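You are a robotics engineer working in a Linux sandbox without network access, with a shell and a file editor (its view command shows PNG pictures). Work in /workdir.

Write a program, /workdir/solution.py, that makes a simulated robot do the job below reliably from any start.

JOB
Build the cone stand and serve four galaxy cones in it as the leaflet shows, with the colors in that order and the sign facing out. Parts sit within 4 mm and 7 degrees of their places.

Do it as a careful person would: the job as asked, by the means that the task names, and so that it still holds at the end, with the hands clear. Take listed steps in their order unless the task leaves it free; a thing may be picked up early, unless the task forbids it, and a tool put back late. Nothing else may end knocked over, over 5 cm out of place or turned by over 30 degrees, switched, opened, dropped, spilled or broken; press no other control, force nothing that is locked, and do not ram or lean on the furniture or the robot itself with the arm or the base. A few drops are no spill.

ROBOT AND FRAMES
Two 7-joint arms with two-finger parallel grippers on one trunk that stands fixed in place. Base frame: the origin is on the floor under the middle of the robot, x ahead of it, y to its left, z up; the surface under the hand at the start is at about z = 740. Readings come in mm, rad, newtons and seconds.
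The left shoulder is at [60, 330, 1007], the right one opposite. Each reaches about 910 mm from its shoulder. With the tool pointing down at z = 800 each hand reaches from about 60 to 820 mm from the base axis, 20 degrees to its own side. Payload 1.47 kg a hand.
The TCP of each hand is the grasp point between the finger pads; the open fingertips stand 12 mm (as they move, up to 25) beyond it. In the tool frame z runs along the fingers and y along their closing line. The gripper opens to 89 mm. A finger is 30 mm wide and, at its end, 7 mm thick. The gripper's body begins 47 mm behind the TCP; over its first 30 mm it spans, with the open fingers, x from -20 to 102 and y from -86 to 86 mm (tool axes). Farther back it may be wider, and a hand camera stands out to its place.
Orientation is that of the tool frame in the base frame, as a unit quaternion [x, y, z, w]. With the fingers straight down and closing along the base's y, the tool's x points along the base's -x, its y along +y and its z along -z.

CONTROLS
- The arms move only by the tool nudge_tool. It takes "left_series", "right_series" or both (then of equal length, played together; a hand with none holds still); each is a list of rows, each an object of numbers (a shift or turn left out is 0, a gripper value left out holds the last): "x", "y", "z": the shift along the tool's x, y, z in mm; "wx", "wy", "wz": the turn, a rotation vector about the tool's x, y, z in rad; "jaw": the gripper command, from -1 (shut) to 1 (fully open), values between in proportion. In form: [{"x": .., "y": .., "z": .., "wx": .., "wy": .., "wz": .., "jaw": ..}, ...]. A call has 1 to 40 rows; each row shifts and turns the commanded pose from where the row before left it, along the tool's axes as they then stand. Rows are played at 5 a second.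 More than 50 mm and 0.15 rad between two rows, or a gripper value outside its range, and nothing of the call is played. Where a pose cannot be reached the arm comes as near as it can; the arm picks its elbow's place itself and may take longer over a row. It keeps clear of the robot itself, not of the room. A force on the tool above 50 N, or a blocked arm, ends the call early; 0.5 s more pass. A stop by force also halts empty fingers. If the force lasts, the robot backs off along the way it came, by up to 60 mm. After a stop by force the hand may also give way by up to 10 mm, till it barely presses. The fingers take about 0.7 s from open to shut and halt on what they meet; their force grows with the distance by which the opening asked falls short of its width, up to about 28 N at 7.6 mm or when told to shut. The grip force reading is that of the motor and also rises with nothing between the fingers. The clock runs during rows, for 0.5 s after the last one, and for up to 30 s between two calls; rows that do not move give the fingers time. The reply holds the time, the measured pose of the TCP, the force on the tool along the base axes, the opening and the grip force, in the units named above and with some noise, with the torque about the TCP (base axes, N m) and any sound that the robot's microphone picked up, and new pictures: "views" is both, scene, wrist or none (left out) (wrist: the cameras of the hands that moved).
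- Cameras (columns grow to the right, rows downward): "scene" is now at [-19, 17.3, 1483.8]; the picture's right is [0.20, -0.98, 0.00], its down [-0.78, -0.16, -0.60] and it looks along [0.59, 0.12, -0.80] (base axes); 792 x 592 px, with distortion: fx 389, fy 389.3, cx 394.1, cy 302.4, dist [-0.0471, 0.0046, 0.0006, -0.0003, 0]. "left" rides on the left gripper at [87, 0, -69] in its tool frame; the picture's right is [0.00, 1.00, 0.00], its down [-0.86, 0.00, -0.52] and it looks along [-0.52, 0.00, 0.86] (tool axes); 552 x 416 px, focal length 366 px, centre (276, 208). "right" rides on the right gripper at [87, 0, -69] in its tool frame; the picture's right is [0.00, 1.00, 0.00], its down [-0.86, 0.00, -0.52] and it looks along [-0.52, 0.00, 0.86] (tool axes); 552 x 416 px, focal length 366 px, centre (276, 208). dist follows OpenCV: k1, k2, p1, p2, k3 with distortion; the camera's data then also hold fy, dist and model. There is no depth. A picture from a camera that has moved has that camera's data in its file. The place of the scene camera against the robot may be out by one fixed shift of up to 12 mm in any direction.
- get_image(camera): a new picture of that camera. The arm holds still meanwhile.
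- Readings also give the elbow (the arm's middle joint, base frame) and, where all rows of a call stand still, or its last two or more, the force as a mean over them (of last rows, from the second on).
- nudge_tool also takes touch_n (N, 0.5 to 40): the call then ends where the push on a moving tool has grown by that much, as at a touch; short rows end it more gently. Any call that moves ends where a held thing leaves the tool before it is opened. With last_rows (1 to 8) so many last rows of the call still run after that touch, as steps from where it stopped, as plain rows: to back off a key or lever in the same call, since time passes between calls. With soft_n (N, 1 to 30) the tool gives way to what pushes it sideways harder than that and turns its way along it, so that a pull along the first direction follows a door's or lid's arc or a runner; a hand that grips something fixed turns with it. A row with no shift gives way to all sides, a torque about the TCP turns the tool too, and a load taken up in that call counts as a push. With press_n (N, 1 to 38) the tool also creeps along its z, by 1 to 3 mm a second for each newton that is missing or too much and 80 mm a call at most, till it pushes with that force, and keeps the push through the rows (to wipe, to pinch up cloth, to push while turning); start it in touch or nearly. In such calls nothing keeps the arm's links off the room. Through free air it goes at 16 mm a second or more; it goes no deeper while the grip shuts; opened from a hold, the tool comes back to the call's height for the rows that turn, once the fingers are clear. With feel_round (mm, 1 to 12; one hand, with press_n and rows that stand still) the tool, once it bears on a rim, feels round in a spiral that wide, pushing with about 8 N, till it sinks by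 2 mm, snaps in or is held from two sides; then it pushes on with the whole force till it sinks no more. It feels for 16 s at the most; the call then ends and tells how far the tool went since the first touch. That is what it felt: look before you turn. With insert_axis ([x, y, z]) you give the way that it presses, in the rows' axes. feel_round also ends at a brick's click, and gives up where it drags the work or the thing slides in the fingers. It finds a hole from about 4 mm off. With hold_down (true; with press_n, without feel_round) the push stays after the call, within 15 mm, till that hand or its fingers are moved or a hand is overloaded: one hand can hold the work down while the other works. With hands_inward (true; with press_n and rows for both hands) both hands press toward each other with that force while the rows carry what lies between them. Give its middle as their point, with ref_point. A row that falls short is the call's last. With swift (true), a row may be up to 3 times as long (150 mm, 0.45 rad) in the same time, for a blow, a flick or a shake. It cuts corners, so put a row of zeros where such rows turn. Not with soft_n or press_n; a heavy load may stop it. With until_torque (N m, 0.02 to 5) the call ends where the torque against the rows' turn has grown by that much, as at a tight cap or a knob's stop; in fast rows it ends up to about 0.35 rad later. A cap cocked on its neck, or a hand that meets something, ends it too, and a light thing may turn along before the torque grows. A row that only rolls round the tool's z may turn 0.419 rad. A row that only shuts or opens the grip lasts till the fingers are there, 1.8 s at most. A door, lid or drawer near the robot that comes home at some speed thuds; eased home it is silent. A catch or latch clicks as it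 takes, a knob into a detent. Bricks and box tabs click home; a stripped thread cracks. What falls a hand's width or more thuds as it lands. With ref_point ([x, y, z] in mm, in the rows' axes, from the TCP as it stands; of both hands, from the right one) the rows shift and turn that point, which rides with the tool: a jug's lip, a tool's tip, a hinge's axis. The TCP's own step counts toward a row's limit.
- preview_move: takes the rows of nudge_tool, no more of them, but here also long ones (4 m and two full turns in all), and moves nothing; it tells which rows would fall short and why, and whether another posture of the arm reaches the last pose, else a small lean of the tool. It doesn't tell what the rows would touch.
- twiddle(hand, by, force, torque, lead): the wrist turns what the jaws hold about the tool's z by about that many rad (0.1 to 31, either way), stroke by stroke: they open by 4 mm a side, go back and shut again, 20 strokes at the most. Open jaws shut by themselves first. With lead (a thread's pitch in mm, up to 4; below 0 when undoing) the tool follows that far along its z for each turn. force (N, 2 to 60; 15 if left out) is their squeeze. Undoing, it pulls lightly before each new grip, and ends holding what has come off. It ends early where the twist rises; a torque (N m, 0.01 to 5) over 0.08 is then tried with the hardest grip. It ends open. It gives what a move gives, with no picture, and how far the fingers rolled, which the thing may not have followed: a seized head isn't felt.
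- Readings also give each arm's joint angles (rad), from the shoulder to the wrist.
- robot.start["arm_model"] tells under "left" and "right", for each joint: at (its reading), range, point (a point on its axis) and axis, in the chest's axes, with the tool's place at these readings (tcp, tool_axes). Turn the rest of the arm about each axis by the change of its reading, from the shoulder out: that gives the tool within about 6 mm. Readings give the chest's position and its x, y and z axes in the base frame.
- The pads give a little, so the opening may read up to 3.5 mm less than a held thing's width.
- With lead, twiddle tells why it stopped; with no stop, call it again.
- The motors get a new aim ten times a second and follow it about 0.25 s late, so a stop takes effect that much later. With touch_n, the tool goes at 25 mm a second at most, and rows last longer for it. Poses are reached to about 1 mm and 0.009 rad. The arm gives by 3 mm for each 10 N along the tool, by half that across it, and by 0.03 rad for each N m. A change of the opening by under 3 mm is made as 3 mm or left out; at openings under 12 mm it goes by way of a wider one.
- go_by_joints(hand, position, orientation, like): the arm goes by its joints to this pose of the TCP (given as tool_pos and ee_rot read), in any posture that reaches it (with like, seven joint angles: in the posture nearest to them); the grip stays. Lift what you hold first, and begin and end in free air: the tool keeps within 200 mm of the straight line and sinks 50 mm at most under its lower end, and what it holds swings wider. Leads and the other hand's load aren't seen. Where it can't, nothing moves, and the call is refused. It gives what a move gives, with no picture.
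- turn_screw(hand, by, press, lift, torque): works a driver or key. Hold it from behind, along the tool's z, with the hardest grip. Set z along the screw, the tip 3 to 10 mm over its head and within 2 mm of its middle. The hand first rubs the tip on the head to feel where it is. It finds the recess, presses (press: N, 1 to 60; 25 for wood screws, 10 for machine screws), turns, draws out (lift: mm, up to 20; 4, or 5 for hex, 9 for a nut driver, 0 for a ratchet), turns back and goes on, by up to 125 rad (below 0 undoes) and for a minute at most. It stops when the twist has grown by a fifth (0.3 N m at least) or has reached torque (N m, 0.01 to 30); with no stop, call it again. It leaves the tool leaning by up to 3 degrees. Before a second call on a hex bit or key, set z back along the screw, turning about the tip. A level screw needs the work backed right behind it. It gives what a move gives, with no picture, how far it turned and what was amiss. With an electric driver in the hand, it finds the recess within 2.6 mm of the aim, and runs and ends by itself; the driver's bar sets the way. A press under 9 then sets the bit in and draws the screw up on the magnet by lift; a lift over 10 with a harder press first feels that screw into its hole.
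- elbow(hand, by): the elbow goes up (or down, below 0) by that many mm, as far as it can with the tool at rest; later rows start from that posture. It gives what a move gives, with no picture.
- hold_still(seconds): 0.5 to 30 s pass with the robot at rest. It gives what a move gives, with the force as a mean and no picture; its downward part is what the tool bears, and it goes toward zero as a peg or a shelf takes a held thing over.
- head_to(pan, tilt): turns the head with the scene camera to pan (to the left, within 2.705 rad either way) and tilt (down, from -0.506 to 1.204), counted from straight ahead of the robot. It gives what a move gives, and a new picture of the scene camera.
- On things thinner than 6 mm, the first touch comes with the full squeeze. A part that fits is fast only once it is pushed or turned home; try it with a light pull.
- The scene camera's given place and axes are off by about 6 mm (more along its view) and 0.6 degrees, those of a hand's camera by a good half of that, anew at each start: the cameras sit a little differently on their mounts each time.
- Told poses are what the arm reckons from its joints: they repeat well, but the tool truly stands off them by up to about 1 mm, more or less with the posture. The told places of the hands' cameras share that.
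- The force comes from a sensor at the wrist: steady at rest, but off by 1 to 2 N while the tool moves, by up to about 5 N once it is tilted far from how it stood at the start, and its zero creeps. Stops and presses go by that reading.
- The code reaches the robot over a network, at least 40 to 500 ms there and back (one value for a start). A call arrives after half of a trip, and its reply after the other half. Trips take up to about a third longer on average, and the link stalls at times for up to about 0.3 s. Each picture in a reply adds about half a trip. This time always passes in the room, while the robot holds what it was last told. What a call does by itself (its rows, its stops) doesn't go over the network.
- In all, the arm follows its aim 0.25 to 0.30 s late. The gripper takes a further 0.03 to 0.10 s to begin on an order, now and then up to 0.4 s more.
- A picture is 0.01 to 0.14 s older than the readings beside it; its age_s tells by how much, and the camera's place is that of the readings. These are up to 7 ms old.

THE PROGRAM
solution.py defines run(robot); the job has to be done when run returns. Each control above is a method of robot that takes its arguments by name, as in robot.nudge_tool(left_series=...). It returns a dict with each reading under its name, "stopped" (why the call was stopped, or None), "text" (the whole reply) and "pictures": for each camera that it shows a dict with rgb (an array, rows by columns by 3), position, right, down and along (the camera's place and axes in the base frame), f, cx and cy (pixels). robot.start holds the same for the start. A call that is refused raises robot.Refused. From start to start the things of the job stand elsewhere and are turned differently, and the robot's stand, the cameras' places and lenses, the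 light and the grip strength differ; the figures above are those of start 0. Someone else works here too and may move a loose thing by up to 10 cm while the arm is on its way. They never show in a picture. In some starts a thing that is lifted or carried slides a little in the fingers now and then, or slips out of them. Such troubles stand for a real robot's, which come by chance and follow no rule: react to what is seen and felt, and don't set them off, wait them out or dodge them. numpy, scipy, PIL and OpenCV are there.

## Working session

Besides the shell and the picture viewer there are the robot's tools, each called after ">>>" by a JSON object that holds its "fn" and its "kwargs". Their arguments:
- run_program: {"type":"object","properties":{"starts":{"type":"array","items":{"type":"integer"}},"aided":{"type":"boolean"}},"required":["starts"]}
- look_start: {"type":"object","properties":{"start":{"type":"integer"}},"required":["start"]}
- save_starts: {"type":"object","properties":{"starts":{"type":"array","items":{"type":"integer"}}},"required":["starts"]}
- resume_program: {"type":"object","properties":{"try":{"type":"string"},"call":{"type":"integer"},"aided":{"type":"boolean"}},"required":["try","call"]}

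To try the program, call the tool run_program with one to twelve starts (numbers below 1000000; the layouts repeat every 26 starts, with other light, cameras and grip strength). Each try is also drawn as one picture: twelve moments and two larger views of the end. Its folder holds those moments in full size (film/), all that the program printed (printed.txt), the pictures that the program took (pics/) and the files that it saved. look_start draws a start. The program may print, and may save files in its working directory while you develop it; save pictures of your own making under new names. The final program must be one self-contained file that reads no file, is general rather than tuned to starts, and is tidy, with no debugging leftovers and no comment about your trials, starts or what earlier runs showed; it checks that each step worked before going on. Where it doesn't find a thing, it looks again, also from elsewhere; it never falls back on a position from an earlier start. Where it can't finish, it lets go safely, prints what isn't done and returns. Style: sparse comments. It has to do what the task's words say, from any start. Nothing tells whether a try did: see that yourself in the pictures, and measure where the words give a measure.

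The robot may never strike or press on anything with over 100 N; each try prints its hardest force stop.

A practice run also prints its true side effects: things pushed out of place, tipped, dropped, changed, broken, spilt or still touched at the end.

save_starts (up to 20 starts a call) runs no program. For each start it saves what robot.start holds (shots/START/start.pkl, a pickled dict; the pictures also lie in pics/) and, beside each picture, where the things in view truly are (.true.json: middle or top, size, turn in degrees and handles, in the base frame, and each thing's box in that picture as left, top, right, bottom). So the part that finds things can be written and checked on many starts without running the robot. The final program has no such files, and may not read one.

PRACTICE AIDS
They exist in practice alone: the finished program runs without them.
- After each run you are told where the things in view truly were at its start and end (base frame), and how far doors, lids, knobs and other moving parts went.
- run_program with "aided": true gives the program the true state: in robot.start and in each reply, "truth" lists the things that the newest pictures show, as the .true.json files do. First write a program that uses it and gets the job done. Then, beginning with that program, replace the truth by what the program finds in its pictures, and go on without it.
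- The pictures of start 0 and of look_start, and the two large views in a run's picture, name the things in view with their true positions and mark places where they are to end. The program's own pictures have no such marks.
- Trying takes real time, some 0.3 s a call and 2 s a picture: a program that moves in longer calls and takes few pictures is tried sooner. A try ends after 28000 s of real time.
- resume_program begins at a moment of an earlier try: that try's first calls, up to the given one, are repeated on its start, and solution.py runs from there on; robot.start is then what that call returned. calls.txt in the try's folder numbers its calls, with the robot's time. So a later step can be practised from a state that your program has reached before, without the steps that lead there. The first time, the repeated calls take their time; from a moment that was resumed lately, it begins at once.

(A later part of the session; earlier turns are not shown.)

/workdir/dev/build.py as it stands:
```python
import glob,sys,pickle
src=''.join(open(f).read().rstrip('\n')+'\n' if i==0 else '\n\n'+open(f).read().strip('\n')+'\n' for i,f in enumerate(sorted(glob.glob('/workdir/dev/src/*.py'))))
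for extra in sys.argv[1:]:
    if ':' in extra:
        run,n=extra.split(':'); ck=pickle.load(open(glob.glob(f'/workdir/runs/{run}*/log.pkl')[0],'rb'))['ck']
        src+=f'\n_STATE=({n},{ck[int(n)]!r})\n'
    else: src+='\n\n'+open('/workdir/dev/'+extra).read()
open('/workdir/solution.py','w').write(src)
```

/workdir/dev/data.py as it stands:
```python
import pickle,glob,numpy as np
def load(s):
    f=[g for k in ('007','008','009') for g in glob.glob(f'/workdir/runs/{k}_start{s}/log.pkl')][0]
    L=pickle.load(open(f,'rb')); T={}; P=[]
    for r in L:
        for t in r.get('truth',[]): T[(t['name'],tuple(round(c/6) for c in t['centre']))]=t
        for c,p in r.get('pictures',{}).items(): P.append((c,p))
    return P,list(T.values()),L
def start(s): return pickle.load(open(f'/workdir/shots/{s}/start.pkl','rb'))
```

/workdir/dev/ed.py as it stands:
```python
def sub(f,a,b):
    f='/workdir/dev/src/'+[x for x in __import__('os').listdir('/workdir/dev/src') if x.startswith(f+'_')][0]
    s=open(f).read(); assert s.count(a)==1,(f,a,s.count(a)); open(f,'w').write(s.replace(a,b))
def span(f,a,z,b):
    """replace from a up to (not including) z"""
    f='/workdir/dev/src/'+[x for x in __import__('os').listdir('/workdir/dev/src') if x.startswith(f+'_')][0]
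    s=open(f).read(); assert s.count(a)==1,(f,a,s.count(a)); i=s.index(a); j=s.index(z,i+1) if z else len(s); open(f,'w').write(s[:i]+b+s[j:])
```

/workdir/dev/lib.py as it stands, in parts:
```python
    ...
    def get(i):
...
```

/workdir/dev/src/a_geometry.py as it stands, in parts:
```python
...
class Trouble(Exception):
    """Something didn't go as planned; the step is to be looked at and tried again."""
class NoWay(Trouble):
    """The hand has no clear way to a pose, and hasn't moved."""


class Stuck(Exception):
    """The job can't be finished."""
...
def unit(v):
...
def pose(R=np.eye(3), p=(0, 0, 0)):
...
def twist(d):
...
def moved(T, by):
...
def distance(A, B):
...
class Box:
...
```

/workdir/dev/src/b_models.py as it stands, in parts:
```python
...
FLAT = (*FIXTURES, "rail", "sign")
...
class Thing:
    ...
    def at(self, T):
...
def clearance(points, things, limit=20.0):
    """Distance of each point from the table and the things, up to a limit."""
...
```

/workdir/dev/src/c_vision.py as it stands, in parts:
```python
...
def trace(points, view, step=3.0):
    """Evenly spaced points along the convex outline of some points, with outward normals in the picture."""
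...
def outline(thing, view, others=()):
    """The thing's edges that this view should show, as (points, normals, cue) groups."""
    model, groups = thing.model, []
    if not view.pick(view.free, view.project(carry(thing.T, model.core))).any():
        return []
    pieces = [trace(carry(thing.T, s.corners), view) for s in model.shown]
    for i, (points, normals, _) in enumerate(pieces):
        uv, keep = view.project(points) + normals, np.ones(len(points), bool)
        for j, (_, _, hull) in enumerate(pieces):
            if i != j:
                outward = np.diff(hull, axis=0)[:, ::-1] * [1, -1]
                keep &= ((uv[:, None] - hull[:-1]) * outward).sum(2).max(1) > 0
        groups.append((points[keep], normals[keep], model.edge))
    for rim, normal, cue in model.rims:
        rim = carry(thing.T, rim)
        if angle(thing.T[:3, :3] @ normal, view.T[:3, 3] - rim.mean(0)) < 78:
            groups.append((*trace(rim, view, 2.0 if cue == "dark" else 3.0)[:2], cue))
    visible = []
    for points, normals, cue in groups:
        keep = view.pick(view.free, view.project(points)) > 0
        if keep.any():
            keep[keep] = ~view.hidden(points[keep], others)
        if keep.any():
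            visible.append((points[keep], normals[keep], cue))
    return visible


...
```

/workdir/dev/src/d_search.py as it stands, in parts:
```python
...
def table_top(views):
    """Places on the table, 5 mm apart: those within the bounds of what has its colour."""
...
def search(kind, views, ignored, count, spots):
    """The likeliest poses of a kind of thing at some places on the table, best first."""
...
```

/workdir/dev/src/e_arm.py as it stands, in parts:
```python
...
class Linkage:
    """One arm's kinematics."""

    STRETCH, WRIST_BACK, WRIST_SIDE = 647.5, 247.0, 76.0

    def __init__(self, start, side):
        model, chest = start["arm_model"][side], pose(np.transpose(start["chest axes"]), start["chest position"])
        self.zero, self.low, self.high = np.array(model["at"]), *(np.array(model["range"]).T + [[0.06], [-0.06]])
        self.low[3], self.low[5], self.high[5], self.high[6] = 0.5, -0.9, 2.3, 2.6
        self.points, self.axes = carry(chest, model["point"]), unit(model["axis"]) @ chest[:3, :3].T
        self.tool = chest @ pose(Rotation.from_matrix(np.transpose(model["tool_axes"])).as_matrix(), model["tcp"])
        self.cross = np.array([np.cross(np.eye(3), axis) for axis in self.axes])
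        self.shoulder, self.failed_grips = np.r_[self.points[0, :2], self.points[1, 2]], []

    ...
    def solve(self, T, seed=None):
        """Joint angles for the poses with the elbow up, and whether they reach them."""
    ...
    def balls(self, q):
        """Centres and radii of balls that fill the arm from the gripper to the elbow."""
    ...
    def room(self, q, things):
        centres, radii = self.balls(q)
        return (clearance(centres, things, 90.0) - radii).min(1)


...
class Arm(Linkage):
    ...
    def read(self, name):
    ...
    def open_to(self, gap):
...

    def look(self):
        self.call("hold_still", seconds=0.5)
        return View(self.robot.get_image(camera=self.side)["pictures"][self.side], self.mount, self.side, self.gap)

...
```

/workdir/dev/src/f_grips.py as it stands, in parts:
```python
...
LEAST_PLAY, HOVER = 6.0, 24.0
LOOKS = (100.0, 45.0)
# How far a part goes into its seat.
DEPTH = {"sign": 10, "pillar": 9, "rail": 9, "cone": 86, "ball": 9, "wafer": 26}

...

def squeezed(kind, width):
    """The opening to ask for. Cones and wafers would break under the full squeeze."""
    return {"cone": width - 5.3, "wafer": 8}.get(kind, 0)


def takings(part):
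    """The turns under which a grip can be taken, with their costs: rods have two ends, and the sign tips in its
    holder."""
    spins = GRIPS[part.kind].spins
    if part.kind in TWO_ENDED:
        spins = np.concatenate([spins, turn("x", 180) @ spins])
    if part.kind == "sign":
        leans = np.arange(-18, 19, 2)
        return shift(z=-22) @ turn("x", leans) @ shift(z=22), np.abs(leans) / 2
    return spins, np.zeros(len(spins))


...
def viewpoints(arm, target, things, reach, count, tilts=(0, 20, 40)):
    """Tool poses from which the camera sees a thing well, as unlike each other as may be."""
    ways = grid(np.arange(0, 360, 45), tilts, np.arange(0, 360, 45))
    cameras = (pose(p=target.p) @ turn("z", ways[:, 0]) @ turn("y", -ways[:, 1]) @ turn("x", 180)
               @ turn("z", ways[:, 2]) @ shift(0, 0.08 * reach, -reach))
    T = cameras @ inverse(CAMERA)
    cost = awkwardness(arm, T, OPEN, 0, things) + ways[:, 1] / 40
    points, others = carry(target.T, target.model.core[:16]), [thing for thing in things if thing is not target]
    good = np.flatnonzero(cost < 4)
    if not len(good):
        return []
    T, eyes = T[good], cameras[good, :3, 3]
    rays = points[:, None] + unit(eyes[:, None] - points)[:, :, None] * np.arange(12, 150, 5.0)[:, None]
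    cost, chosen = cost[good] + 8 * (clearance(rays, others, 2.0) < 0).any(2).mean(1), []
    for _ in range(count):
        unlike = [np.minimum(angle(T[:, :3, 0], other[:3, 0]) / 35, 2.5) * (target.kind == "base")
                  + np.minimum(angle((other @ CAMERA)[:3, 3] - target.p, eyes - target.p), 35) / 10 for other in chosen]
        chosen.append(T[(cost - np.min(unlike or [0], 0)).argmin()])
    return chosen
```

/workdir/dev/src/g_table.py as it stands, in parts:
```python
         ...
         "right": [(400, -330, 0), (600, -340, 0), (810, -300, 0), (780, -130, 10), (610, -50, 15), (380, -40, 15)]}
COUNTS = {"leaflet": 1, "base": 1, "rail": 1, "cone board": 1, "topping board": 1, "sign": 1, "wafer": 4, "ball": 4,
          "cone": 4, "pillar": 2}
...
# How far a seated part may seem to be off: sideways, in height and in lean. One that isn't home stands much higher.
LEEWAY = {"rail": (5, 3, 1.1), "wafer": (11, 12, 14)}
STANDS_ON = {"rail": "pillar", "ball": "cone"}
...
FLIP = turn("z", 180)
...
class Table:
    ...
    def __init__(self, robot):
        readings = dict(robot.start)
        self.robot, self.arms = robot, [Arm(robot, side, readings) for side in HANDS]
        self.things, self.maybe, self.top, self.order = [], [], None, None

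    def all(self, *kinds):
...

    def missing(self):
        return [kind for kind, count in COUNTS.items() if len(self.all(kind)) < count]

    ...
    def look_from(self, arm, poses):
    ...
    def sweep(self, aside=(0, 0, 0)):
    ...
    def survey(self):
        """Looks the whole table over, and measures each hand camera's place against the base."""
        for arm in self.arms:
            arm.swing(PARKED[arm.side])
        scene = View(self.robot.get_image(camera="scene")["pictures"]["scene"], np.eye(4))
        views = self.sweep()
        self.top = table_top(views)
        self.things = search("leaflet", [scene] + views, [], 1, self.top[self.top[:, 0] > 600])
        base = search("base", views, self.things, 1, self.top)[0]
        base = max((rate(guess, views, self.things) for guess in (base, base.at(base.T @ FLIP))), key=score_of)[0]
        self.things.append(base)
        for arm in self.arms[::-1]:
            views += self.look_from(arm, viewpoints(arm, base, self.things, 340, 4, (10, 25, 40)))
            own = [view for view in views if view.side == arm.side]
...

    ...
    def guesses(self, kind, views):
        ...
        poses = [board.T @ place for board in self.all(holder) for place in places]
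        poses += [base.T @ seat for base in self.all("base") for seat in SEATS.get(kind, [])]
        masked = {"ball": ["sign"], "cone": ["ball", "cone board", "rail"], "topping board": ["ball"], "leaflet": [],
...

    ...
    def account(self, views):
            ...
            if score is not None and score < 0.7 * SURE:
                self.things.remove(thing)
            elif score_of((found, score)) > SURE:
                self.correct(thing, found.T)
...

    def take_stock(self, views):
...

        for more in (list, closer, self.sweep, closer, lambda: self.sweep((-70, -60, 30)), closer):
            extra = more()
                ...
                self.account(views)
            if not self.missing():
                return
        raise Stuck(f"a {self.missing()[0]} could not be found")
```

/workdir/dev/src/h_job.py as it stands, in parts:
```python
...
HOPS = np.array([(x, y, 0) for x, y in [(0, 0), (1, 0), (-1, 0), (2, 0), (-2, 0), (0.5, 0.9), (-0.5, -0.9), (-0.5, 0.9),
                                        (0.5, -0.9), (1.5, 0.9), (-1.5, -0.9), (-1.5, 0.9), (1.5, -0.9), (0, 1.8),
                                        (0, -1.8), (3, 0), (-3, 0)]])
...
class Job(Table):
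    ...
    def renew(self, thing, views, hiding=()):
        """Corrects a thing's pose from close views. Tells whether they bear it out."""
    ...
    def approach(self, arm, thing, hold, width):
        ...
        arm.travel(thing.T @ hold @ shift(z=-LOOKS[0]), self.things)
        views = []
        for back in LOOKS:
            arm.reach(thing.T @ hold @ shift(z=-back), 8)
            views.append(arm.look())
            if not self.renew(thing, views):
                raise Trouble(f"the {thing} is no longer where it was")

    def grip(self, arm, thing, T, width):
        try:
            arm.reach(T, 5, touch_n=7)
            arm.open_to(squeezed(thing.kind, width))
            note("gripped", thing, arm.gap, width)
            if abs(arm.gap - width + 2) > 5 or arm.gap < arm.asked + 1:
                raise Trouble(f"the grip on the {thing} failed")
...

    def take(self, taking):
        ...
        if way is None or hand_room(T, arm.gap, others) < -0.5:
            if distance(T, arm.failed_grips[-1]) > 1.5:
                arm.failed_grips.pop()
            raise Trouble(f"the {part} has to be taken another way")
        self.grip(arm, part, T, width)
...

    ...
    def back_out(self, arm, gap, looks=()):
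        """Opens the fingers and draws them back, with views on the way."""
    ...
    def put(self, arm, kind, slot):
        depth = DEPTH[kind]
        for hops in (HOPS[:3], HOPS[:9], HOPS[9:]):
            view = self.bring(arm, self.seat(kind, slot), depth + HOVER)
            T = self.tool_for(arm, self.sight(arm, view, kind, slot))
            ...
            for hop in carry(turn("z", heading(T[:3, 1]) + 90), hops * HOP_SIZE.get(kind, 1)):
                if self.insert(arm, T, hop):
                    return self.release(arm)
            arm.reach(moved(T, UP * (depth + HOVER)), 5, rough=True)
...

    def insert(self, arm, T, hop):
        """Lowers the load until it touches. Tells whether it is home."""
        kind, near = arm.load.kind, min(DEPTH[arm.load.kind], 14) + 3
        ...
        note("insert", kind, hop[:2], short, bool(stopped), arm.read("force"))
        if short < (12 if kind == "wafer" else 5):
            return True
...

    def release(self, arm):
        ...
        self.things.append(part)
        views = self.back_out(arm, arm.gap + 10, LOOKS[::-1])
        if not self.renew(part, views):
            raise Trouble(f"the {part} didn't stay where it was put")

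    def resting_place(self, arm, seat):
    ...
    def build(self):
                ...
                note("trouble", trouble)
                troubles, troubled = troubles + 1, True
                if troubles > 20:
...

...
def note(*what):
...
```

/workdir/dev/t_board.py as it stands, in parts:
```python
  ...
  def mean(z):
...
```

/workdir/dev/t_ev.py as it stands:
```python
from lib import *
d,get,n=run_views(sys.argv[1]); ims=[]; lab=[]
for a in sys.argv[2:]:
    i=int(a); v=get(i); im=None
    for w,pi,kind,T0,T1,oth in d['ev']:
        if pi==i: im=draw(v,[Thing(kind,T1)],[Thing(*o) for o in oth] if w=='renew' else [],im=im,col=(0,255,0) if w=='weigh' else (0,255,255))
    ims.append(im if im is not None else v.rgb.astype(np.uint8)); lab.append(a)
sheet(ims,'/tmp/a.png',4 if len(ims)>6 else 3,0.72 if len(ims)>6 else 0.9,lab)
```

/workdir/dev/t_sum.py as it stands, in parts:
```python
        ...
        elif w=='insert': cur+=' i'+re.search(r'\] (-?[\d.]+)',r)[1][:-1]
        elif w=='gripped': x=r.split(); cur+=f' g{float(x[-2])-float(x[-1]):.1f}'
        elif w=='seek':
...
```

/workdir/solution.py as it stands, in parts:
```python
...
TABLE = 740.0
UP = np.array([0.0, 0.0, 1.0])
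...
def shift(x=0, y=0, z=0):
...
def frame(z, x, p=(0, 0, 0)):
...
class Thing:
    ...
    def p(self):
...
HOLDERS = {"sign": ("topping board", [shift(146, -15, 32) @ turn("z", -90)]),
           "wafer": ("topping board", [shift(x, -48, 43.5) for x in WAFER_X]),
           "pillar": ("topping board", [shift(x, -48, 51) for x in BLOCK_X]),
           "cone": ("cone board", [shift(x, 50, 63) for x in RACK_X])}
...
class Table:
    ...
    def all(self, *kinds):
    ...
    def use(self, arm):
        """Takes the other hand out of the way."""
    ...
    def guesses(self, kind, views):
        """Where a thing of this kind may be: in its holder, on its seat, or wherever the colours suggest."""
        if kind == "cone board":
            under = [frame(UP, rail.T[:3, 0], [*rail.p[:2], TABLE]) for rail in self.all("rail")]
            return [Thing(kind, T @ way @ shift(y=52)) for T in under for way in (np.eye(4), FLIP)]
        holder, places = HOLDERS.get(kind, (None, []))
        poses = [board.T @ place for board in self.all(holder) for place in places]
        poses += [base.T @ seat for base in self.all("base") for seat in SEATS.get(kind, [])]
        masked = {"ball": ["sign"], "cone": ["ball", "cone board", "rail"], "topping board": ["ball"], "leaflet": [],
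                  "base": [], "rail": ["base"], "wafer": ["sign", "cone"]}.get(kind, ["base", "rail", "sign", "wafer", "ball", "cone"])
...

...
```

```bash
cd /workdir/runs; for k in sign pillar rail cone ball wafer; do echo -n "$k: "; grep -h "insert $k" 02[2-6]*/notes.txt | sed -E 's/.*\] (-?[0-9.]+) (True|False).*/\1\2/; s/True//; s/False/f/' | sort -n | tr '\n' ' '; echo; done; grep -h -E "(renew|check) sign" 02[4-6]*/notes.txt | grep -E " 77[0-9]\.[0-9]\]" | cut -c1-130 | head -50
```

```text
sign: -3.22f -1.50f -0.90 -0.79f -0.37 4.80 6.66 7.30 7.30 10.38 10.38 10.58 10.68 10.68 10.68 10.68 10.68 10.78 10.78 10.78 10.88 10.88 10.88 10.98 11.08 11.08 11.08 12.48 13.78 16.66 
pillar: -2.08f -1.73 -1.63f -1.51 -0.89f -0.74f -0.67 -0.38 -0.36f -0.04 0.38 0.46 1.47 1.94 3.74 3.84 5.48 
rail: -0.68f -0.56 -0.45 -0.26 0.08f 0.12 0.18 3.91 4.09 4.52 
cone: -1.74f -1.68f -1.44f -1.25 -1.09 -1.07f -0.82 -0.80 -0.76 -0.63 -0.63f -0.49f -0.26 -0.18 -0.15 -0.10 -0.06 0.18 0.25 0.27 0.27 0.53 0.64 0.87 1.03 2.41 8.11 8.33 8.35 8.42 8.53 8.63 8.92 8.95 9.06 9.07 9.10 9.14 9.21 9.21 9.21 9.27 9.28 9.30 9.32 9.33 9.33 9.42 9.43 9.45 9.47 9.48 9.50 9.51 9.66 9.69 9.73 9.76 9.81 9.88 9.95 9.96 10.13 10.20 10.45 12.18 
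ball: -3.63f -0.97f -0.16 -0.11 0.03f 0.51 0.56 0.63 0.68f 0.76 0.88 1.02 1.05 1.20 1.66 2.04 2.59 2.79 
wafer: -2.45f -2.05f -1.43f -1.41f -1.38f -1.37 -0.43f -0.35 -0.22 1.18 1.27 2.94 3.02 13.85 
[87 p22 196s] renew sign [797.9, -115.7, 772.6] d[-1.4, 0.9, -0.2] 1.5deg 0.99 err[0.9, -0.7, 0.6] tilt0.1/0
[92 p23 202s] renew sign [797.7, -116.1, 773.0] d[-0.2, -0.4, 0.4] 0.1deg 0.99 err[0.7, -1.1, 1.0] tilt0.1/0
[81 p22 177s] renew sign [796.2, -214.5, 771.3] d[-0.7, -0.1, -0.5] 0.9deg 1.00 err[-0.8, 0.5, -0.7] tilt0.4/0
[86 p23 182s] renew sign [796.3, -214.0, 770.8] d[0.1, 0.5, -0.4] 0.4deg 1.00 err[-0.7, 1.0, -1.2] tilt0.7/0
[90 p22 194s] renew sign [798.0, -115.5, 772.5] d[-1.6, 0.7, -0.1] 2.2deg 0.99 err[1.0, -0.5, 0.5] tilt0.1/0
[95 p23 200s] renew sign [797.9, -115.6, 772.6] d[-0.1, -0.1, 0.1] 0.1deg 0.99 err[0.9, -0.6, 0.6] tilt0.1/0
[243 p40 410s] renew sign [547.8, 27.8, 773.6] d[-0.5, 0.3, -0.3] 0.3deg 1.00 err[0.8, -1.2, -0.4] tilt0.2/0
[564 p100 915s] check sign [548.5, 28.7, 774.4] d[1.0, 0.7, 0.8] 0.2deg 0.25 err[1.5, -0.3, 0.4] tilt0.0/0
[82 p22 174s] renew sign [797.0, -114.7, 771.3] d[0.3, -0.1, -0.5] 0.8deg 1.00 err[-0.0, 0.3, -0.7] tilt0.4/0
[87 p23 179s] renew sign [797.0, -114.7, 771.5] d[0.1, 0.0, 0.2] 0.5deg 0.99 err[0.0, 0.3, -0.5] tilt0.7/0
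[112 p28 214s] renew sign [485.6, 194.1, 775.3] d[-1.1, 0.1, -4.3] 0.5deg 1.00 err[-1.4, 1.1, -3.7] tilt1.2/7
[557 p115 929s] check sign [486.8, 194.2, 775.2] d[1.8, -0.1, -0.1] 1.1deg 0.34 err[-0.2, 1.2, -3.8] tilt1.6/7
[963 p196 1546s] check sign [485.6, 194.0, 776.0] d[-0.6, 0.0, -0.2] 1.2deg 0.61 err[-1.4, 1.0, -3.0] tilt1.0/7
[81 p22 166s] renew sign [869.2, -236.5, 770.7] d[0.3, 1.1, -0.5] 0.8deg 0.99 err[3.2, 1.5, -1.3] tilt1.3/0
[86 p23 171s] renew sign [868.6, -237.3, 771.8] d[-0.6, -0.8, 1.0] 0.7deg 0.97 err[2.6, 0.7, -0.2] tilt0.6/0
[110 p28 205s] renew sign [485.4, 108.0, 774.1] d[0.8, -0.7, 3.1] 0.4deg 0.97 err[1.4, 1.0, 0.1] tilt0.3/0
```

```bash
cd /workdir/dev; export OMP_NUM_THREADS=1 OPENBLAS_NUM_THREADS=1; python3 t_ev.py 026_start29 26 28 115 196; grep -n "insert sign\|insert pillar\|insert rail" ../runs/026*/notes.txt | cut -c1-140
```

```text
../runs/026_start29/notes.txt:29:[105 p26 205s] insert sign [0.0, 0.0] 4.80 True [0.7, 0.2, 0.9]
../runs/026_start29/notes.txt:39:[144 p33 263s] insert pillar [0.0, 0.0] -1.51 True [-0.1, -0.1, 0.4]
../runs/026_start29/notes.txt:49:[183 p40 322s] insert pillar [0.0, 0.0] -0.04 True [0.4, 0.2, 0.5]
../runs/026_start29/notes.txt:59:[219 p47 377s] insert rail [0.0, 0.0] -0.26 True [-0.1, -0.1, 0.2]
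../runs/026_start32/notes.txt:29:[103 p26 197s] insert sign [0.0, 0.0] -3.22 False [-1.1, 1.6, 1.9]
../runs/026_start32/notes.txt:39:[140 p33 242s] insert pillar [0.0, 0.0] 0.38 True [-0.4, 0.1, 0.9]
../runs/026_start32/notes.txt:49:[177 p40 288s] insert pillar [0.0, 0.0] -1.73 True [-0.3, 0.0, 0.9]
../runs/026_start32/notes.txt:59:[215 p47 340s] insert rail [0.0, 0.0] 4.09 True [0.1, -0.3, 1.2]
../runs/026_start32/notes.txt:69:[252 p54 380s] insert rail [0.0, 0.0] 3.91 True [-0.6, -0.2, 0.9]
../runs/026_start32/notes.txt:79:[287 p61 419s] insert rail [0.0, 0.0] -0.56 True [-0.3, 0.1, 1.1]
```

View /tmp/a.png

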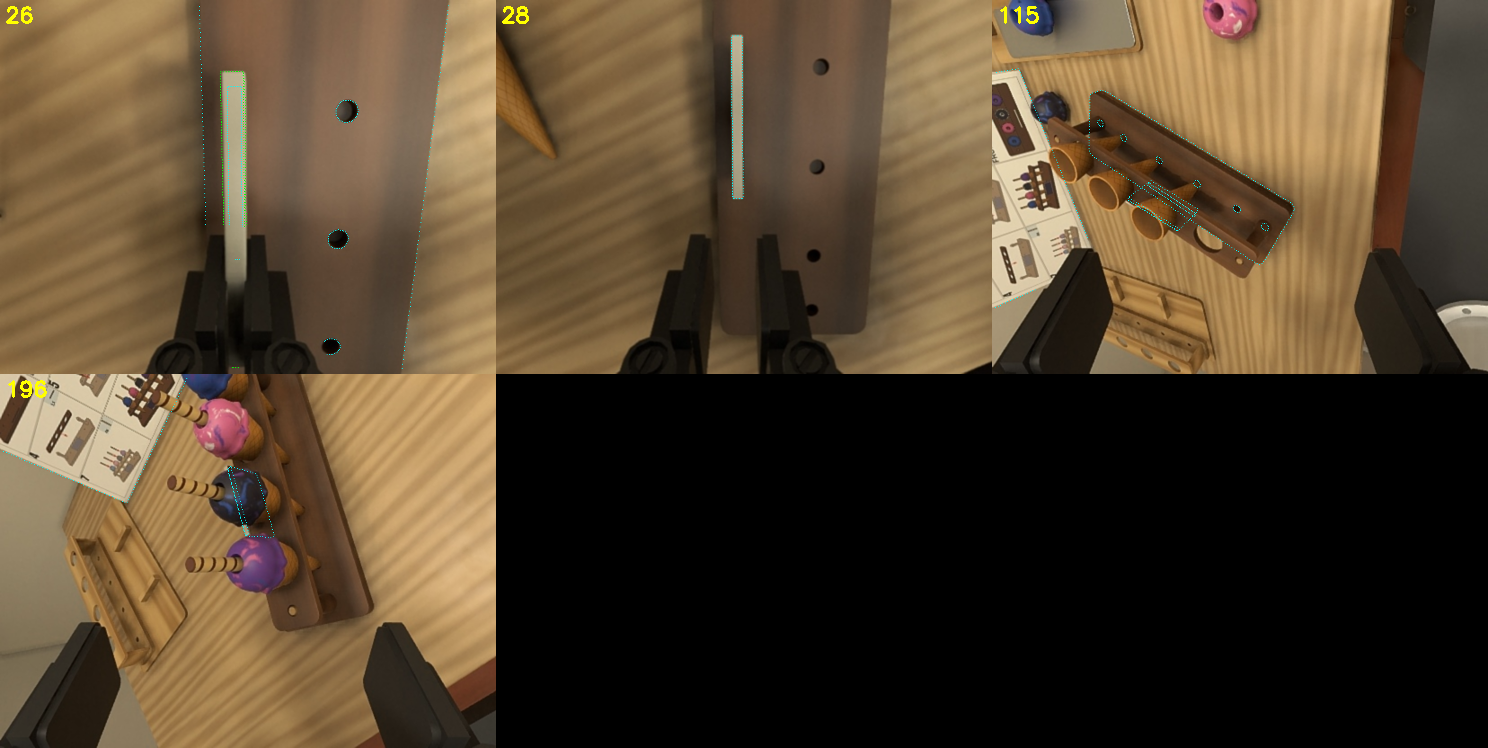

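```bash
cd /workdir/dev; export OMP_NUM_THREADS=1 OPENBLAS_NUM_THREADS=1; sed -n 52,82p ../runs/026_start32/notes.txt | cut -c1-150; python3 t_ev.py 026_start32 47 48 49; grep -n "insert pillar" ../runs/02[2-5]*/notes.txt | grep -E " [3-5]\.[0-9]+ " | cut -c1-140
```

```text
[184 p42 296s] plan rail@[701, 372, 765] 0 True 1.79 left 54.00
[192 p43 312s] renew rail [701.1, 371.1, 763.7] d[-0.2, -0.7, -1.1] 0.3deg 0.99 err[0.1, 0.1, -0.3] tilt0.3/0
[197 p44 317s] renew rail [701.5, 370.9, 763.8] d[0.4, -0.2, 0.1] 0.3deg 1.00 err[0.5, -0.1, -0.2] tilt0.2/0
[201 p44 323s] gripped rail@[701, 371, 764] 53.90 54.00
[207 p46 329s] weigh rail [701.8, 371.2, 828.4] d[-0.0, 0.0, 0.0] 0.2deg 0.99 err[0.8, 0.2, -0.6] tilt1.0/1
[210 p47 334s] still rail [522.0, 150.2, 860.8] d[0,0,0] 0.0deg 1.0 err[1.0, -0.8, -0.2] tilt0.4/1
[210 p47 334s] stand base [512.0, 140.1, 749.5] d[-0.7, -1.0, -0.0] 0.0deg 0.49 69 err[1.0, 0.1, 0.5] tilt0.1/0
[215 p47 340s] insert rail [0.0, 0.0] 4.09 True [0.1, -0.3, 1.2]
[222 p49 348s] renew rail [521.5, 151.4, 832.7] d[-0.2, -0.6, 0.1] 1.9deg 0.94 err[0.5, -0.6, -0.3] tilt2.0/2
[222 p49 348s] step 
[222 p49 348s] plan rail@[521, 151, 833] 0 True 0.25 left 54.00
[229 p50 354s] renew rail [521.4, 151.4, 832.5] d[-0.1, 0.1, -0.2] 0.2deg 0.94 err[0.4, -0.6, -0.5] tilt2.2/2
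[234 p51 359s] renew rail [521.4, 151.5, 832.3] d[0.0, 0.1, -0.1] 0.1deg 0.96 err[0.4, -0.5, -0.7] tilt2.3/2
[238 p51 365s] gripped rail@[521, 152, 832] 53.90 54.00
[244 p53 371s] still rail [521.0, 150.9, 895.7] d[0,0,0] 0.0deg 1.0 err[0.0, -1.1, -0.3] tilt2.9/3
[247 p54 374s] still rail [521.4, 150.8, 861.5] d[0,0,0] 0.0deg 1.0 err[0.4, -1.2, -0.5] tilt0.6/1
[247 p54 374s] stand base [511.7, 139.9, 749.5] d[-1.0, -1.2, -0.0] 0.0deg 0.50 121 err[0.7, -0.1, 0.5] tilt0.1/0
[252 p54 380s] insert rail [0.0, 0.0] 3.91 True [-0.6, -0.2, 0.9]
[259 p56 388s] renew rail [521.7, 150.9, 832.4] d[-0.0, -0.5, -0.0] 2.0deg 0.94 err[0.7, -1.1, -0.6] tilt2.1/2
[259 p56 388s] step 
[259 p56 388s] plan rail@[522, 151, 832] 0 True 0.25 left 54.00
[266 p57 394s] renew rail [521.6, 150.9, 832.2] d[-0.0, 0.1, -0.2] 0.1deg 0.95 err[0.6, -1.1, -0.8] tilt2.2/2
[270 p58 398s] renew rail [521.8, 150.9, 832.5] d[0.2, -0.0, 0.3] 0.2deg 0.96 err[0.8, -1.1, -0.5] tilt2.2/2
[273 p58 403s] gripped rail@[522, 151, 833] 53.90 54.00
[279 p60 409s] still rail [522.3, 150.3, 897.3] d[0,0,0] 0.0deg 1.0 err[1.3, -0.7, -0.7] tilt2.2/2
[282 p61 412s] still rail [521.5, 151.0, 861.3] d[0,0,0] 0.0deg 1.0 err[1.5, -1.0, 0.3] tilt0.2/1
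[282 p61 412s] stand base [511.7, 140.1, 749.5] d[-1.0, -1.0, -0.0] 0.0deg 0.53 95 err[0.7, 0.1, 0.5] tilt0.1/0
[287 p61 419s] insert rail [0.0, 0.0] -0.56 True [-0.3, 0.1, 1.1]
[294 p63 427s] renew rail [520.4, 149.7, 827.9] d[-0.9, -0.8, -0.1] 0.2deg 0.95 err[0.4, -1.3, -0.1] tilt0.3/0
[294 p63 427s] step 
[294 p63 427s] plan cone@[384, 441, 754]^[0.38, -0.9, 0.21] 0 True 4.11 left 50.19
../runs/022_start7/notes.txt:49:[172 p37 334s] insert pillar [0.0, 0.0] 5.48 True [0.0, -0.3, 0.7]
../runs/023_start1/notes.txt:65:[215 p42 396s] insert pillar [0.0, 0.0] 3.84 True [-0.1, 0.1, 0.4]
../runs/023_start1/notes.txt:66:[218 p42 401s] insert pillar [0.2, -1.0] 3.74 True [0.1, -0.2, 0.5]
```

View /tmp/a.png

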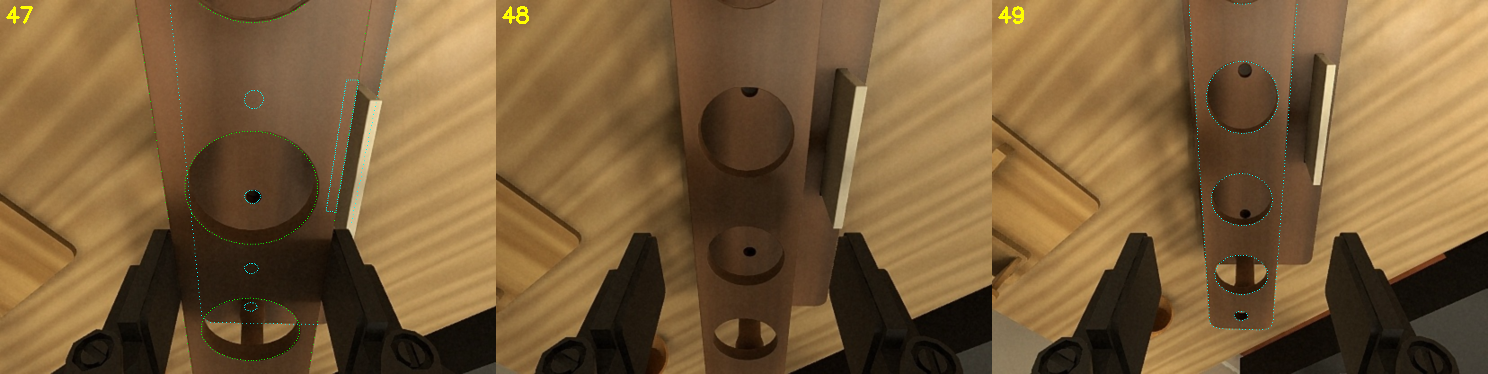

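```bash
cd /workdir/dev; export OMP_NUM_THREADS=1 OPENBLAS_NUM_THREADS=1; cat lib.py | head -40; cat > /tmp/t1.py <<'E'
import sys; sys.path.insert(0,'/workdir/dev')
from lib import *
d=pickle.load(open('/workdir/runs/026_start29/log.pkl','rb'))
st=pickle.load(open('/workdir/shots/3/start.pkl','rb'))
L=Linkage(st,'right')
for r in d['log']:
    if r['n'] in(532,531,533,534):
        if 'right_elbow' in r: print(r['n'],r['right_elbow'],r['left_tool_pos'],r['left_elbow'],r['right_joint angles'],r['stopped'],[k for k in r if k not in st]); print(L.balls(np.array(r['right_joint angles']))[0][0].round())
        if r['n']==533:
            T=pose(Rotation.from_quat(P['right_ee_rot']).as_matrix(),P['right_tool_pos'])
            for i,row in enumerate(r['call'][1]['right_series']):
                T=T@twist(np.array([row[k] for k in("x","y","z","wx","wy","wz")]))
                if i>14: print(i,T[:3,3].round(),T[:3,2].round(2),L.solve(T)[0].round(1))
    if 'right_ee_rot' in r: P=r
E
python3 /tmp/t1.py; grep -n "" /workdir/runs/026_start29/calls.txt | sed -n 533,536p | cut -c1-400
```

```text
import glob,sys,pickle,time
sys.path.insert(0,'/workdir/dev')
for _f in sorted(glob.glob('/workdir/dev/src/*.py')): exec(compile(open(_f).read(),_f,'exec'))
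from data import load,start
from sheet import sheet
def draw(view,things,others=(),sc=2,col=(0,255,0),im=None):
    if im is None: im=cv2.resize(np.clip(view.rgb,0,255).astype(np.uint8),None,fx=sc,fy=sc,interpolation=cv2.INTER_CUBIC)
    for t in things:
        for pts,n,cue in outline(t,view,[o for o in others if o is not t]):
            for u,v in (view.project(pts)+0.5)*sc: 
                if 0<=int(v)<im.shape[0]-1 and 0<=int(u)<im.shape[1]-1: im[int(v):int(v)+2,int(u):int(u)+2]=col
    return im
def run_views(run):
    d=pickle.load(open(glob.glob(f'/workdir/runs/{run}*/log.pkl')[0],'rb')); V=[]; R={}
    for r in d['log']:
        R.update(r)
        for c,p in r.get('pictures',{}).items():
            V.append((c,p,R.get(c+'_finger_gap'),r.get('truth')))
    def get(i):
        c,p,g,t=V[i]; v=View({**p,'rgb':cv2.imdecode(p['rgb'],1)},d['mounts'].get(c,np.eye(4)),c,g); v.truth=t; v.side=c; return v
    return d,get,len(V)
def note(*w): pass
531 [200.0, -398.0, 1261.0] [260.3, 639.6, 1100.4] [12.8, 297.0, 1299.1] [-0.635, 0.393, 0.572, 2.014, -0.206, 0.805, -0.836] None ['left_mean force', 'right_mean force', 'truth', 'call', 'n']
[[ 577. -381. 1008.]
 [ 577. -383. 1048.]
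 [ 577. -386. 1088.]
 [ 539. -387. 1080.]
 [ 502. -417. 1078.]
 [ 499. -361. 1081.]
 [ 464. -371. 1115.]
 [ 428. -396. 1148.]
 [ 392. -400. 1182.]
 [ 356. -404. 1217.]
 [ 320. -408. 1251.]
 [ 284. -411. 1285.]
 [ 200. -398. 1261.]]
533 [161.1, -222.0, 1265.0] [260.3, 639.6, 1100.3] [12.8, 297.0, 1299.1] [0.504, 0.414, 1.059, 2.016, -1.503, 1.717, -0.855] None ['right hand out of reach, approached as far as the arm can', "right joints allow a turn about the tool's z of", 'truth', 'call', 'n']
[[ 188.  144. 1057.]
 [ 151.  152. 1069.]
 [ 114.  160. 1082.]
 [ 123.  129. 1103.]
 [ 135.  116. 1146.]
 [ 114.   83. 1106.]
 [ 125.   46. 1139.]
 [ 142.   19. 1184.]
 [ 151.  -21. 1212.]
 [ 160.  -61. 1241.]
 [ 169. -101. 1269.]
 [ 178. -141. 1298.]
 [ 162. -221. 1265.]]
15 [ 464. -106.  935.] [ 0.36 -0.56 -0.75] [[ 0.8  0.1 -0.   2.1 -0.7  1.2 -1. ]]
16 [458. -83. 941.] [ 0.44 -0.56 -0.7 ] [[ 0.9  0.1 -0.   2.1 -0.8  1.3 -1. ]]
17 [450. -59. 947.] [ 0.52 -0.54 -0.66] [[ 1.   0.2 -0.   2.1 -0.9  1.3 -0.9]]
18 [441. -34. 955.] [ 0.6  -0.52 -0.61] [[ 1.1  0.2 -0.   2.1 -0.9  1.3 -0.9]]
19 [430.  -8. 962.] [ 0.67 -0.48 -0.56] [[ 1.1  0.2 -0.   2.1 -1.   1.3 -0.9]]
20 [417.  19. 971.] [ 0.75 -0.43 -0.51] [[ 1.2  0.2 -0.   2.  -1.1  1.3 -0.9]]
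21 [401.  46. 980.] [ 0.81 -0.38 -0.45] [[ 1.3  0.2 -0.   2.  -1.1  1.4 -0.9]]
22 [382.  73. 989.] [ 0.87 -0.31 -0.39] [[ 1.4  0.2 -0.1  2.  -1.2  1.4 -0.9]]
23 [367.  94. 997.] [ 0.9  -0.25 -0.35] [[ 1.4  0.2 -0.1  2.  -1.2  1.4 -0.9]]
24 [ 349.  114. 1005.] [ 0.93 -0.19 -0.31] [[ 1.5  0.2 -0.1  2.  -1.3  1.4 -0.9]]
25 [ 336.  145. 1006.] [ 0.96 -0.12 -0.26] [[ 1.5  0.3 -0.1  2.  -1.3  1.4 -0.9]]
26 [350. 170. 989.] [ 0.96 -0.13 -0.26] [[ 1.5  0.4 -0.1  1.9 -1.3  1.4 -0.9]]
27 [365. 194. 971.] [ 0.96 -0.12 -0.26] [[ 1.5  0.5 -0.1  1.8 -1.3  1.3 -0.9]]
534 [161.1, -222.0, 1265.0] [260.2, 639.7, 1100.3] [12.8, 297.0, 1299.1] [0.503, 0.41, 1.061, 2.023, -1.506, 1.714, -0.853] None ['right hand out of reach, approached as far as the arm can', "right joints allow a turn about the tool's z of", 'truth', 'call', 'n']
[[ 186.  143. 1056.]
 [ 149.  151. 1068.]
 [ 112.  159. 1081.]
 [ 121.  127. 1102.]
 [ 133.  115. 1146.]
 [ 113.   81. 1106.]
 [ 124.   45. 1139.]
 [ 141.   18. 1183.]
 [ 150.  -22. 1212.]
 [ 159.  -62. 1241.]
 [ 168. -102. 1270.]
 [ 177. -141. 1298.]
 [ 161. -222. 1265.]]
533:533 881.7 s nudge_tool
534:534 882.5 s nudge_tool
535:535 883.4 s nudge_tool
536:536 884.2 s nudge_tool
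```

```bash
cd /workdir/dev; cp -r src src_bak6; cat > /tmp/e.py <<'E'
import sys; sys.path.insert(0,'/workdir/dev')
from ed import *
# gentle grips
span('f','def squeezed(kind','def takings','')
sub('f','LOOKS = (100.0, 45.0)\n','LOOKS = (100.0, 45.0)\nFRAGILE = ("cone", "wafer")\n')
sub('e','''    def look(self):''','''    def nip(self, width, force=6.8):
        """Closes on something fragile in short strokes, each a little tighter, until it is held with about this force."""
        gap = self.asked = width - 1.5
        for _ in range(5):
            self.open_to(self.asked + 3.3)
            self.open_to(gap)
            missing = force - self.read("grip_force")
            if missing < 1.6:
                break
            gap -= min(missing / 2, width / 11)

    def look(self):''')
sub('h','''            arm.open_to(squeezed(thing.kind, width))
            note("gripped", thing, arm.gap, width)
''','''            if thing.kind in FRAGILE:
                arm.nip(width)
            else:
                arm.open_to(0)
            note("gripped", thing, float(arm.read("grip_force")), arm.asked, arm.gap, width)
''')
# rims that something fills
sub('c','''            groups.append((*trace(rim, view, 2.0 if cue == "dark" else 3.0)[:2], cue))
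''','''            points, normals, _ = trace(rim, view, 2.0 if cue == "dark" else 3.0)
            empty = clearance(points, others if cue == "dark" else (), 2.0) > 1.5 * (cue == "dark")
            groups.append((points[empty], normals[empty], cue))
''')
# trunk
sub('e','''    STRETCH, WRIST_BACK, WRIST_SIDE = 647.5, 247.0, 76.0
''','''    STRETCH, WRIST_BACK, WRIST_SIDE = 647.5, 247.0, 76.0
    TRUNK = Box((-200, 110), (-400, 400), (0, 1600))
''')
sub('e','''        return (clearance(centres, things, 90.0) - radii).min(1)
''','''        gaps = clearance(centres, things, 90.0)
        gaps[:, :8] = np.minimum(gaps[:, :8], self.TRUNK.gap(centres[:, :8]))
        return (gaps - radii).min(1)
''')
# seat checks
sub('g','LEEWAY = {"rail"','LEEWAY = {"sign": (5, 3, 7), "rail"')
sub('f','''    cost, chosen = cost[good] + 8 * (clearance(rays, others, 2.0) < 0).any(2).mean(1), []
''','''    cost, chosen = cost[good] + 8 * (clearance(rays, others, 2.0) < 0).any(2).mean(1), []
    if target.kind == "sign":
        cost -= 8 * np.abs(unit(eyes - target.p) @ target.T[:3, 1])
''')
sub('h','''        for hops in (HOPS[:3], HOPS[:9], HOPS[9:]):
''','''        for hops, slack in ((HOPS[:3], 2.5), (HOPS[:9], 2.5), (np.vstack([HOPS[:1], HOPS[9:]]), 5)):
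''')
sub('h','''                if self.insert(arm, T, hop):
''','''                if self.insert(arm, T, hop, slack if kind in FLAT else 12 if kind == "wafer" else 5):
''')
sub('h','''    def insert(self, arm, T, hop):
        """Lowers the load until it touches. Tells whether it is home."""''','''    def insert(self, arm, T, hop, slack):
        """Lowers the load until it touches. Tells whether it is home, within some slack."""''')
sub('h','''        if short < (12 if kind == "wafer" else 5):''','''        if short < slack:''')
sub('h','''        views = self.back_out(arm, arm.gap + 10, LOOKS[::-1])
        if not''','''        views = self.back_out(arm, arm.gap + 10, LOOKS[::-1])
        if part.kind == "sign":
            views += self.look_from(arm, viewpoints(arm, part, self.things, 220, 1))
        if not''')
# things that aren't where they were
sub('h','''            if not self.renew(thing, views):
                raise Trouble(f"the {thing} is no longer where it was")
''','''            if not self.renew(thing, views):
                self.forget(thing)
                raise Trouble(f"the {thing} is no longer where it was")
''')
sub('h','''        if not self.renew(part, views):
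            raise Trouble(f"the {part} didn't stay''','''        if not self.renew(part, views):
            self.forget(part)
            raise Trouble(f"the {part} didn't stay''')
sub('g','''        self.things, self.maybe, self.top, self.order = [], [], None, None
''','''        self.things, self.maybe, self.forgotten, self.top, self.order = [], [], [], None, None
''')
sub('g','''    def missing(self):''','''    def forget(self, thing):
        self.things.remove(thing)
        self.forgotten.append(thing)

    def missing(self):''')
sub('g','''                self.things.remove(thing)
            elif''','''                self.forget(thing)
            elif''')
sub('g','''        poses += [base.T @ seat for''','''        poses += [thing.T for thing in self.forgotten if thing.kind == kind]
        poses += [base.T @ seat for''')
sub('g','''            if not self.missing():
                return
''','''            if not self.missing():
                self.forgotten = []
                return
''')
sub('h','''            if distance(T, arm.failed_grips[-1]) > 1.5:
                arm.failed_grips.pop()
            raise Trouble(f"the {part} has''','''            raise NoWay(f"the {part} has''')
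sub('a','"""The hand has no clear way to a pose, and hasn\'t moved."""','"""The hand has no clear way on, and has touched nothing."""')
sub('h','''troubles, troubled = troubles + 1, True''','''troubles, troubled = troubles + 1, troubled or bool(self.arm.load) or not isinstance(trouble, NoWay)''')
# survey retry
span('g','''        views = self.sweep()
        self.top''','''        base = max((rate''','''        views = []
        for aside in SWEEP_SHIFTS:
            views += self.sweep(aside)
            self.top = table_top(views)
            self.things = search("leaflet", [scene] + views, [], 1, self.top[self.top[:, 0] > 600])
            bases = search("base", views, self.things, 1, self.top)
            if self.things and bases:
                break
        else:
            raise Stuck("the leaflet or the base could not be found")
''')
sub('g','''for guess in (base, base.at(base.T @ FLIP))), key=score_of)[0]''','''for guess in (bases[0], bases[0].at(bases[0].T @ FLIP))), key=score_of)[0]''')
sub('g','COUNTS = {"leaflet"','SWEEP_SHIFTS = ((0, 0, 0), (-70, -60, 30))\nCOUNTS = {"leaflet"')
sub('g','lambda: self.sweep((-70, -60, 30))','lambda: self.sweep(SWEEP_SHIFTS[1])')
E
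python3 /tmp/e.py; grep -n "self.arm\b" src/*.py | head -20; cat t_feas.py | head -40
```

```text
src/h_job.py:31:        self.arm = self.use(arm)
src/h_job.py:307:        spot = Thing("ball", shift(*self.arm.T[:2, 3], TABLE + 30))
src/h_job.py:308:        if self.arm.load:
src/h_job.py:309:            self.lay_down(self.arm, self.seat(self.arm.load.kind, 0))
src/h_job.py:337:                troubles, troubled = troubles + 1, troubled or bool(self.arm.load) or not isinstance(trouble, NoWay)
from lib import *
import multiprocessing as mp
WW=pickle.load(open('true_worlds.pkl','rb'))
SE={"sign":[(0,SLOT_Y,25)],"pillar":[(x,ROW_Y,42) for x in PILLAR_X],"rail":[(0,ROW_Y,79)],**{k:[(x,ROW_Y,z) for x in CONE_X] for k,z in (('cone',56.5),('ball',127.5),('wafer',159.5))}}
def one(s):
    W=[Thing(*w) for w in WW[s]]; S=start(s); K=[Linkage(S,h) for h in HANDS]; out=f'{s}:'; t0=time.time()
    for k,h in zip(K,'LR'): k.side=h
    base=[w for w in W if w.kind=='base'][0]
    for kind in SE:
        todo=[w for w in W if w.kind==kind][:len(SE[kind])]; slots=list(range(len(SE[kind]))); out+=f' {kind}'
        while todo:
            best=None
            for p in todo:
                sl=list(COLOURS).index(p.colour) if kind=='ball' else slots[0]; seat=base.T@shift(*SE[kind][sl])
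                b=best_taking(K,p,[w for w in W if w is not p],seat,best[0].cost if best else np.inf)
                if b: best=b,seat,sl
            if best: b,seat,sl=best; p=b.part; out+=f' {b.arm.side}{b.cost:.0f}'
            else:
                R=[(best_taking(K,p,[w for w in W if w is not p]),p) for p in todo]; b,p=min(R,key=lambda r:r[0].cost if r[0] else 99)
                sl=list(COLOURS).index(p.colour) if kind=='ball' else slots[0]; seat=base.T@shift(*SE[kind][sl])
                out+=f' ({b.arm.side}{b.cost:.0f})' if b else f' XX{p.p[:2].round().astype(int)}'
            p.T=seat; todo.remove(p); slots.remove(sl)
    return out+f' {time.time()-t0:.0f}s'
if __name__=='__main__':
    print({k:(len(g.T),g.firm.sum()) for k,g in GRIPS.items()})
    for o in mp.Pool(2).imap(one,[int(a) for a in sys.argv[1:]] or range(26)): print(o,flush=True)
```

```bash
cd /workdir/dev; cat > /tmp/e.py <<'E'
import sys; sys.path.insert(0,'/workdir/dev')
from ed import *
sub('g','''        if kind == "cone board":
            under = [frame(UP, rail.T[:3, 0], [*rail.p[:2], TABLE]) for rail in self.all("rail")]
            return [Thing(kind, T @ way @ shift(y=52)) for T in under for way in (np.eye(4), FLIP)]
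        holder, places = HOLDERS.get(kind, (None, []))
        poses = [board.T @ place for board in self.all(holder) for place in places]
        poses += [thing.T for thing in self.forgotten if thing.kind == kind]
''','''        poses = [thing.T for thing in self.forgotten if thing.kind == kind]
        if kind == "cone board":
            under = [frame(UP, rail.T[:3, 0], [*rail.p[:2], TABLE]) for rail in self.all("rail")]
            return [Thing(kind, T) for T in poses + [T @ way @ shift(y=52) for T in under for way in (np.eye(4), FLIP)]]
        holder, places = HOLDERS.get(kind, (None, []))
        poses += [board.T @ place for board in self.all(holder) for place in places]
''')
sub('h','''        self.arm = self.use(arm)
''','''        self.arm = arm
        self.use(arm)
''')
E
python3 /tmp/e.py; export OMP_NUM_THREADS=1 OPENBLAS_NUM_THREADS=1; python3 build.py h.py; python3 -c "
import ast;ast.parse(open('/workdir/solution.py').read())"; sed -i "s/elif w=='gripped': x=r.split(); cur+=f' g{float(x\[-2\])-float(x\[-1\]):.1f}'/elif w=='gripped': x=r.split(); cur+=f' g{float(x[-2])-float(x[-1]):.1f}'+(f'\/{float(x[-4]):.0f}N' if float(x[-3])>0 else '')/" t_sum.py; grep -c "0f}N" t_sum.py; (nohup python3 t_feas.py > /tmp/feas.txt 2>&1 &)
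```

```text
1
```

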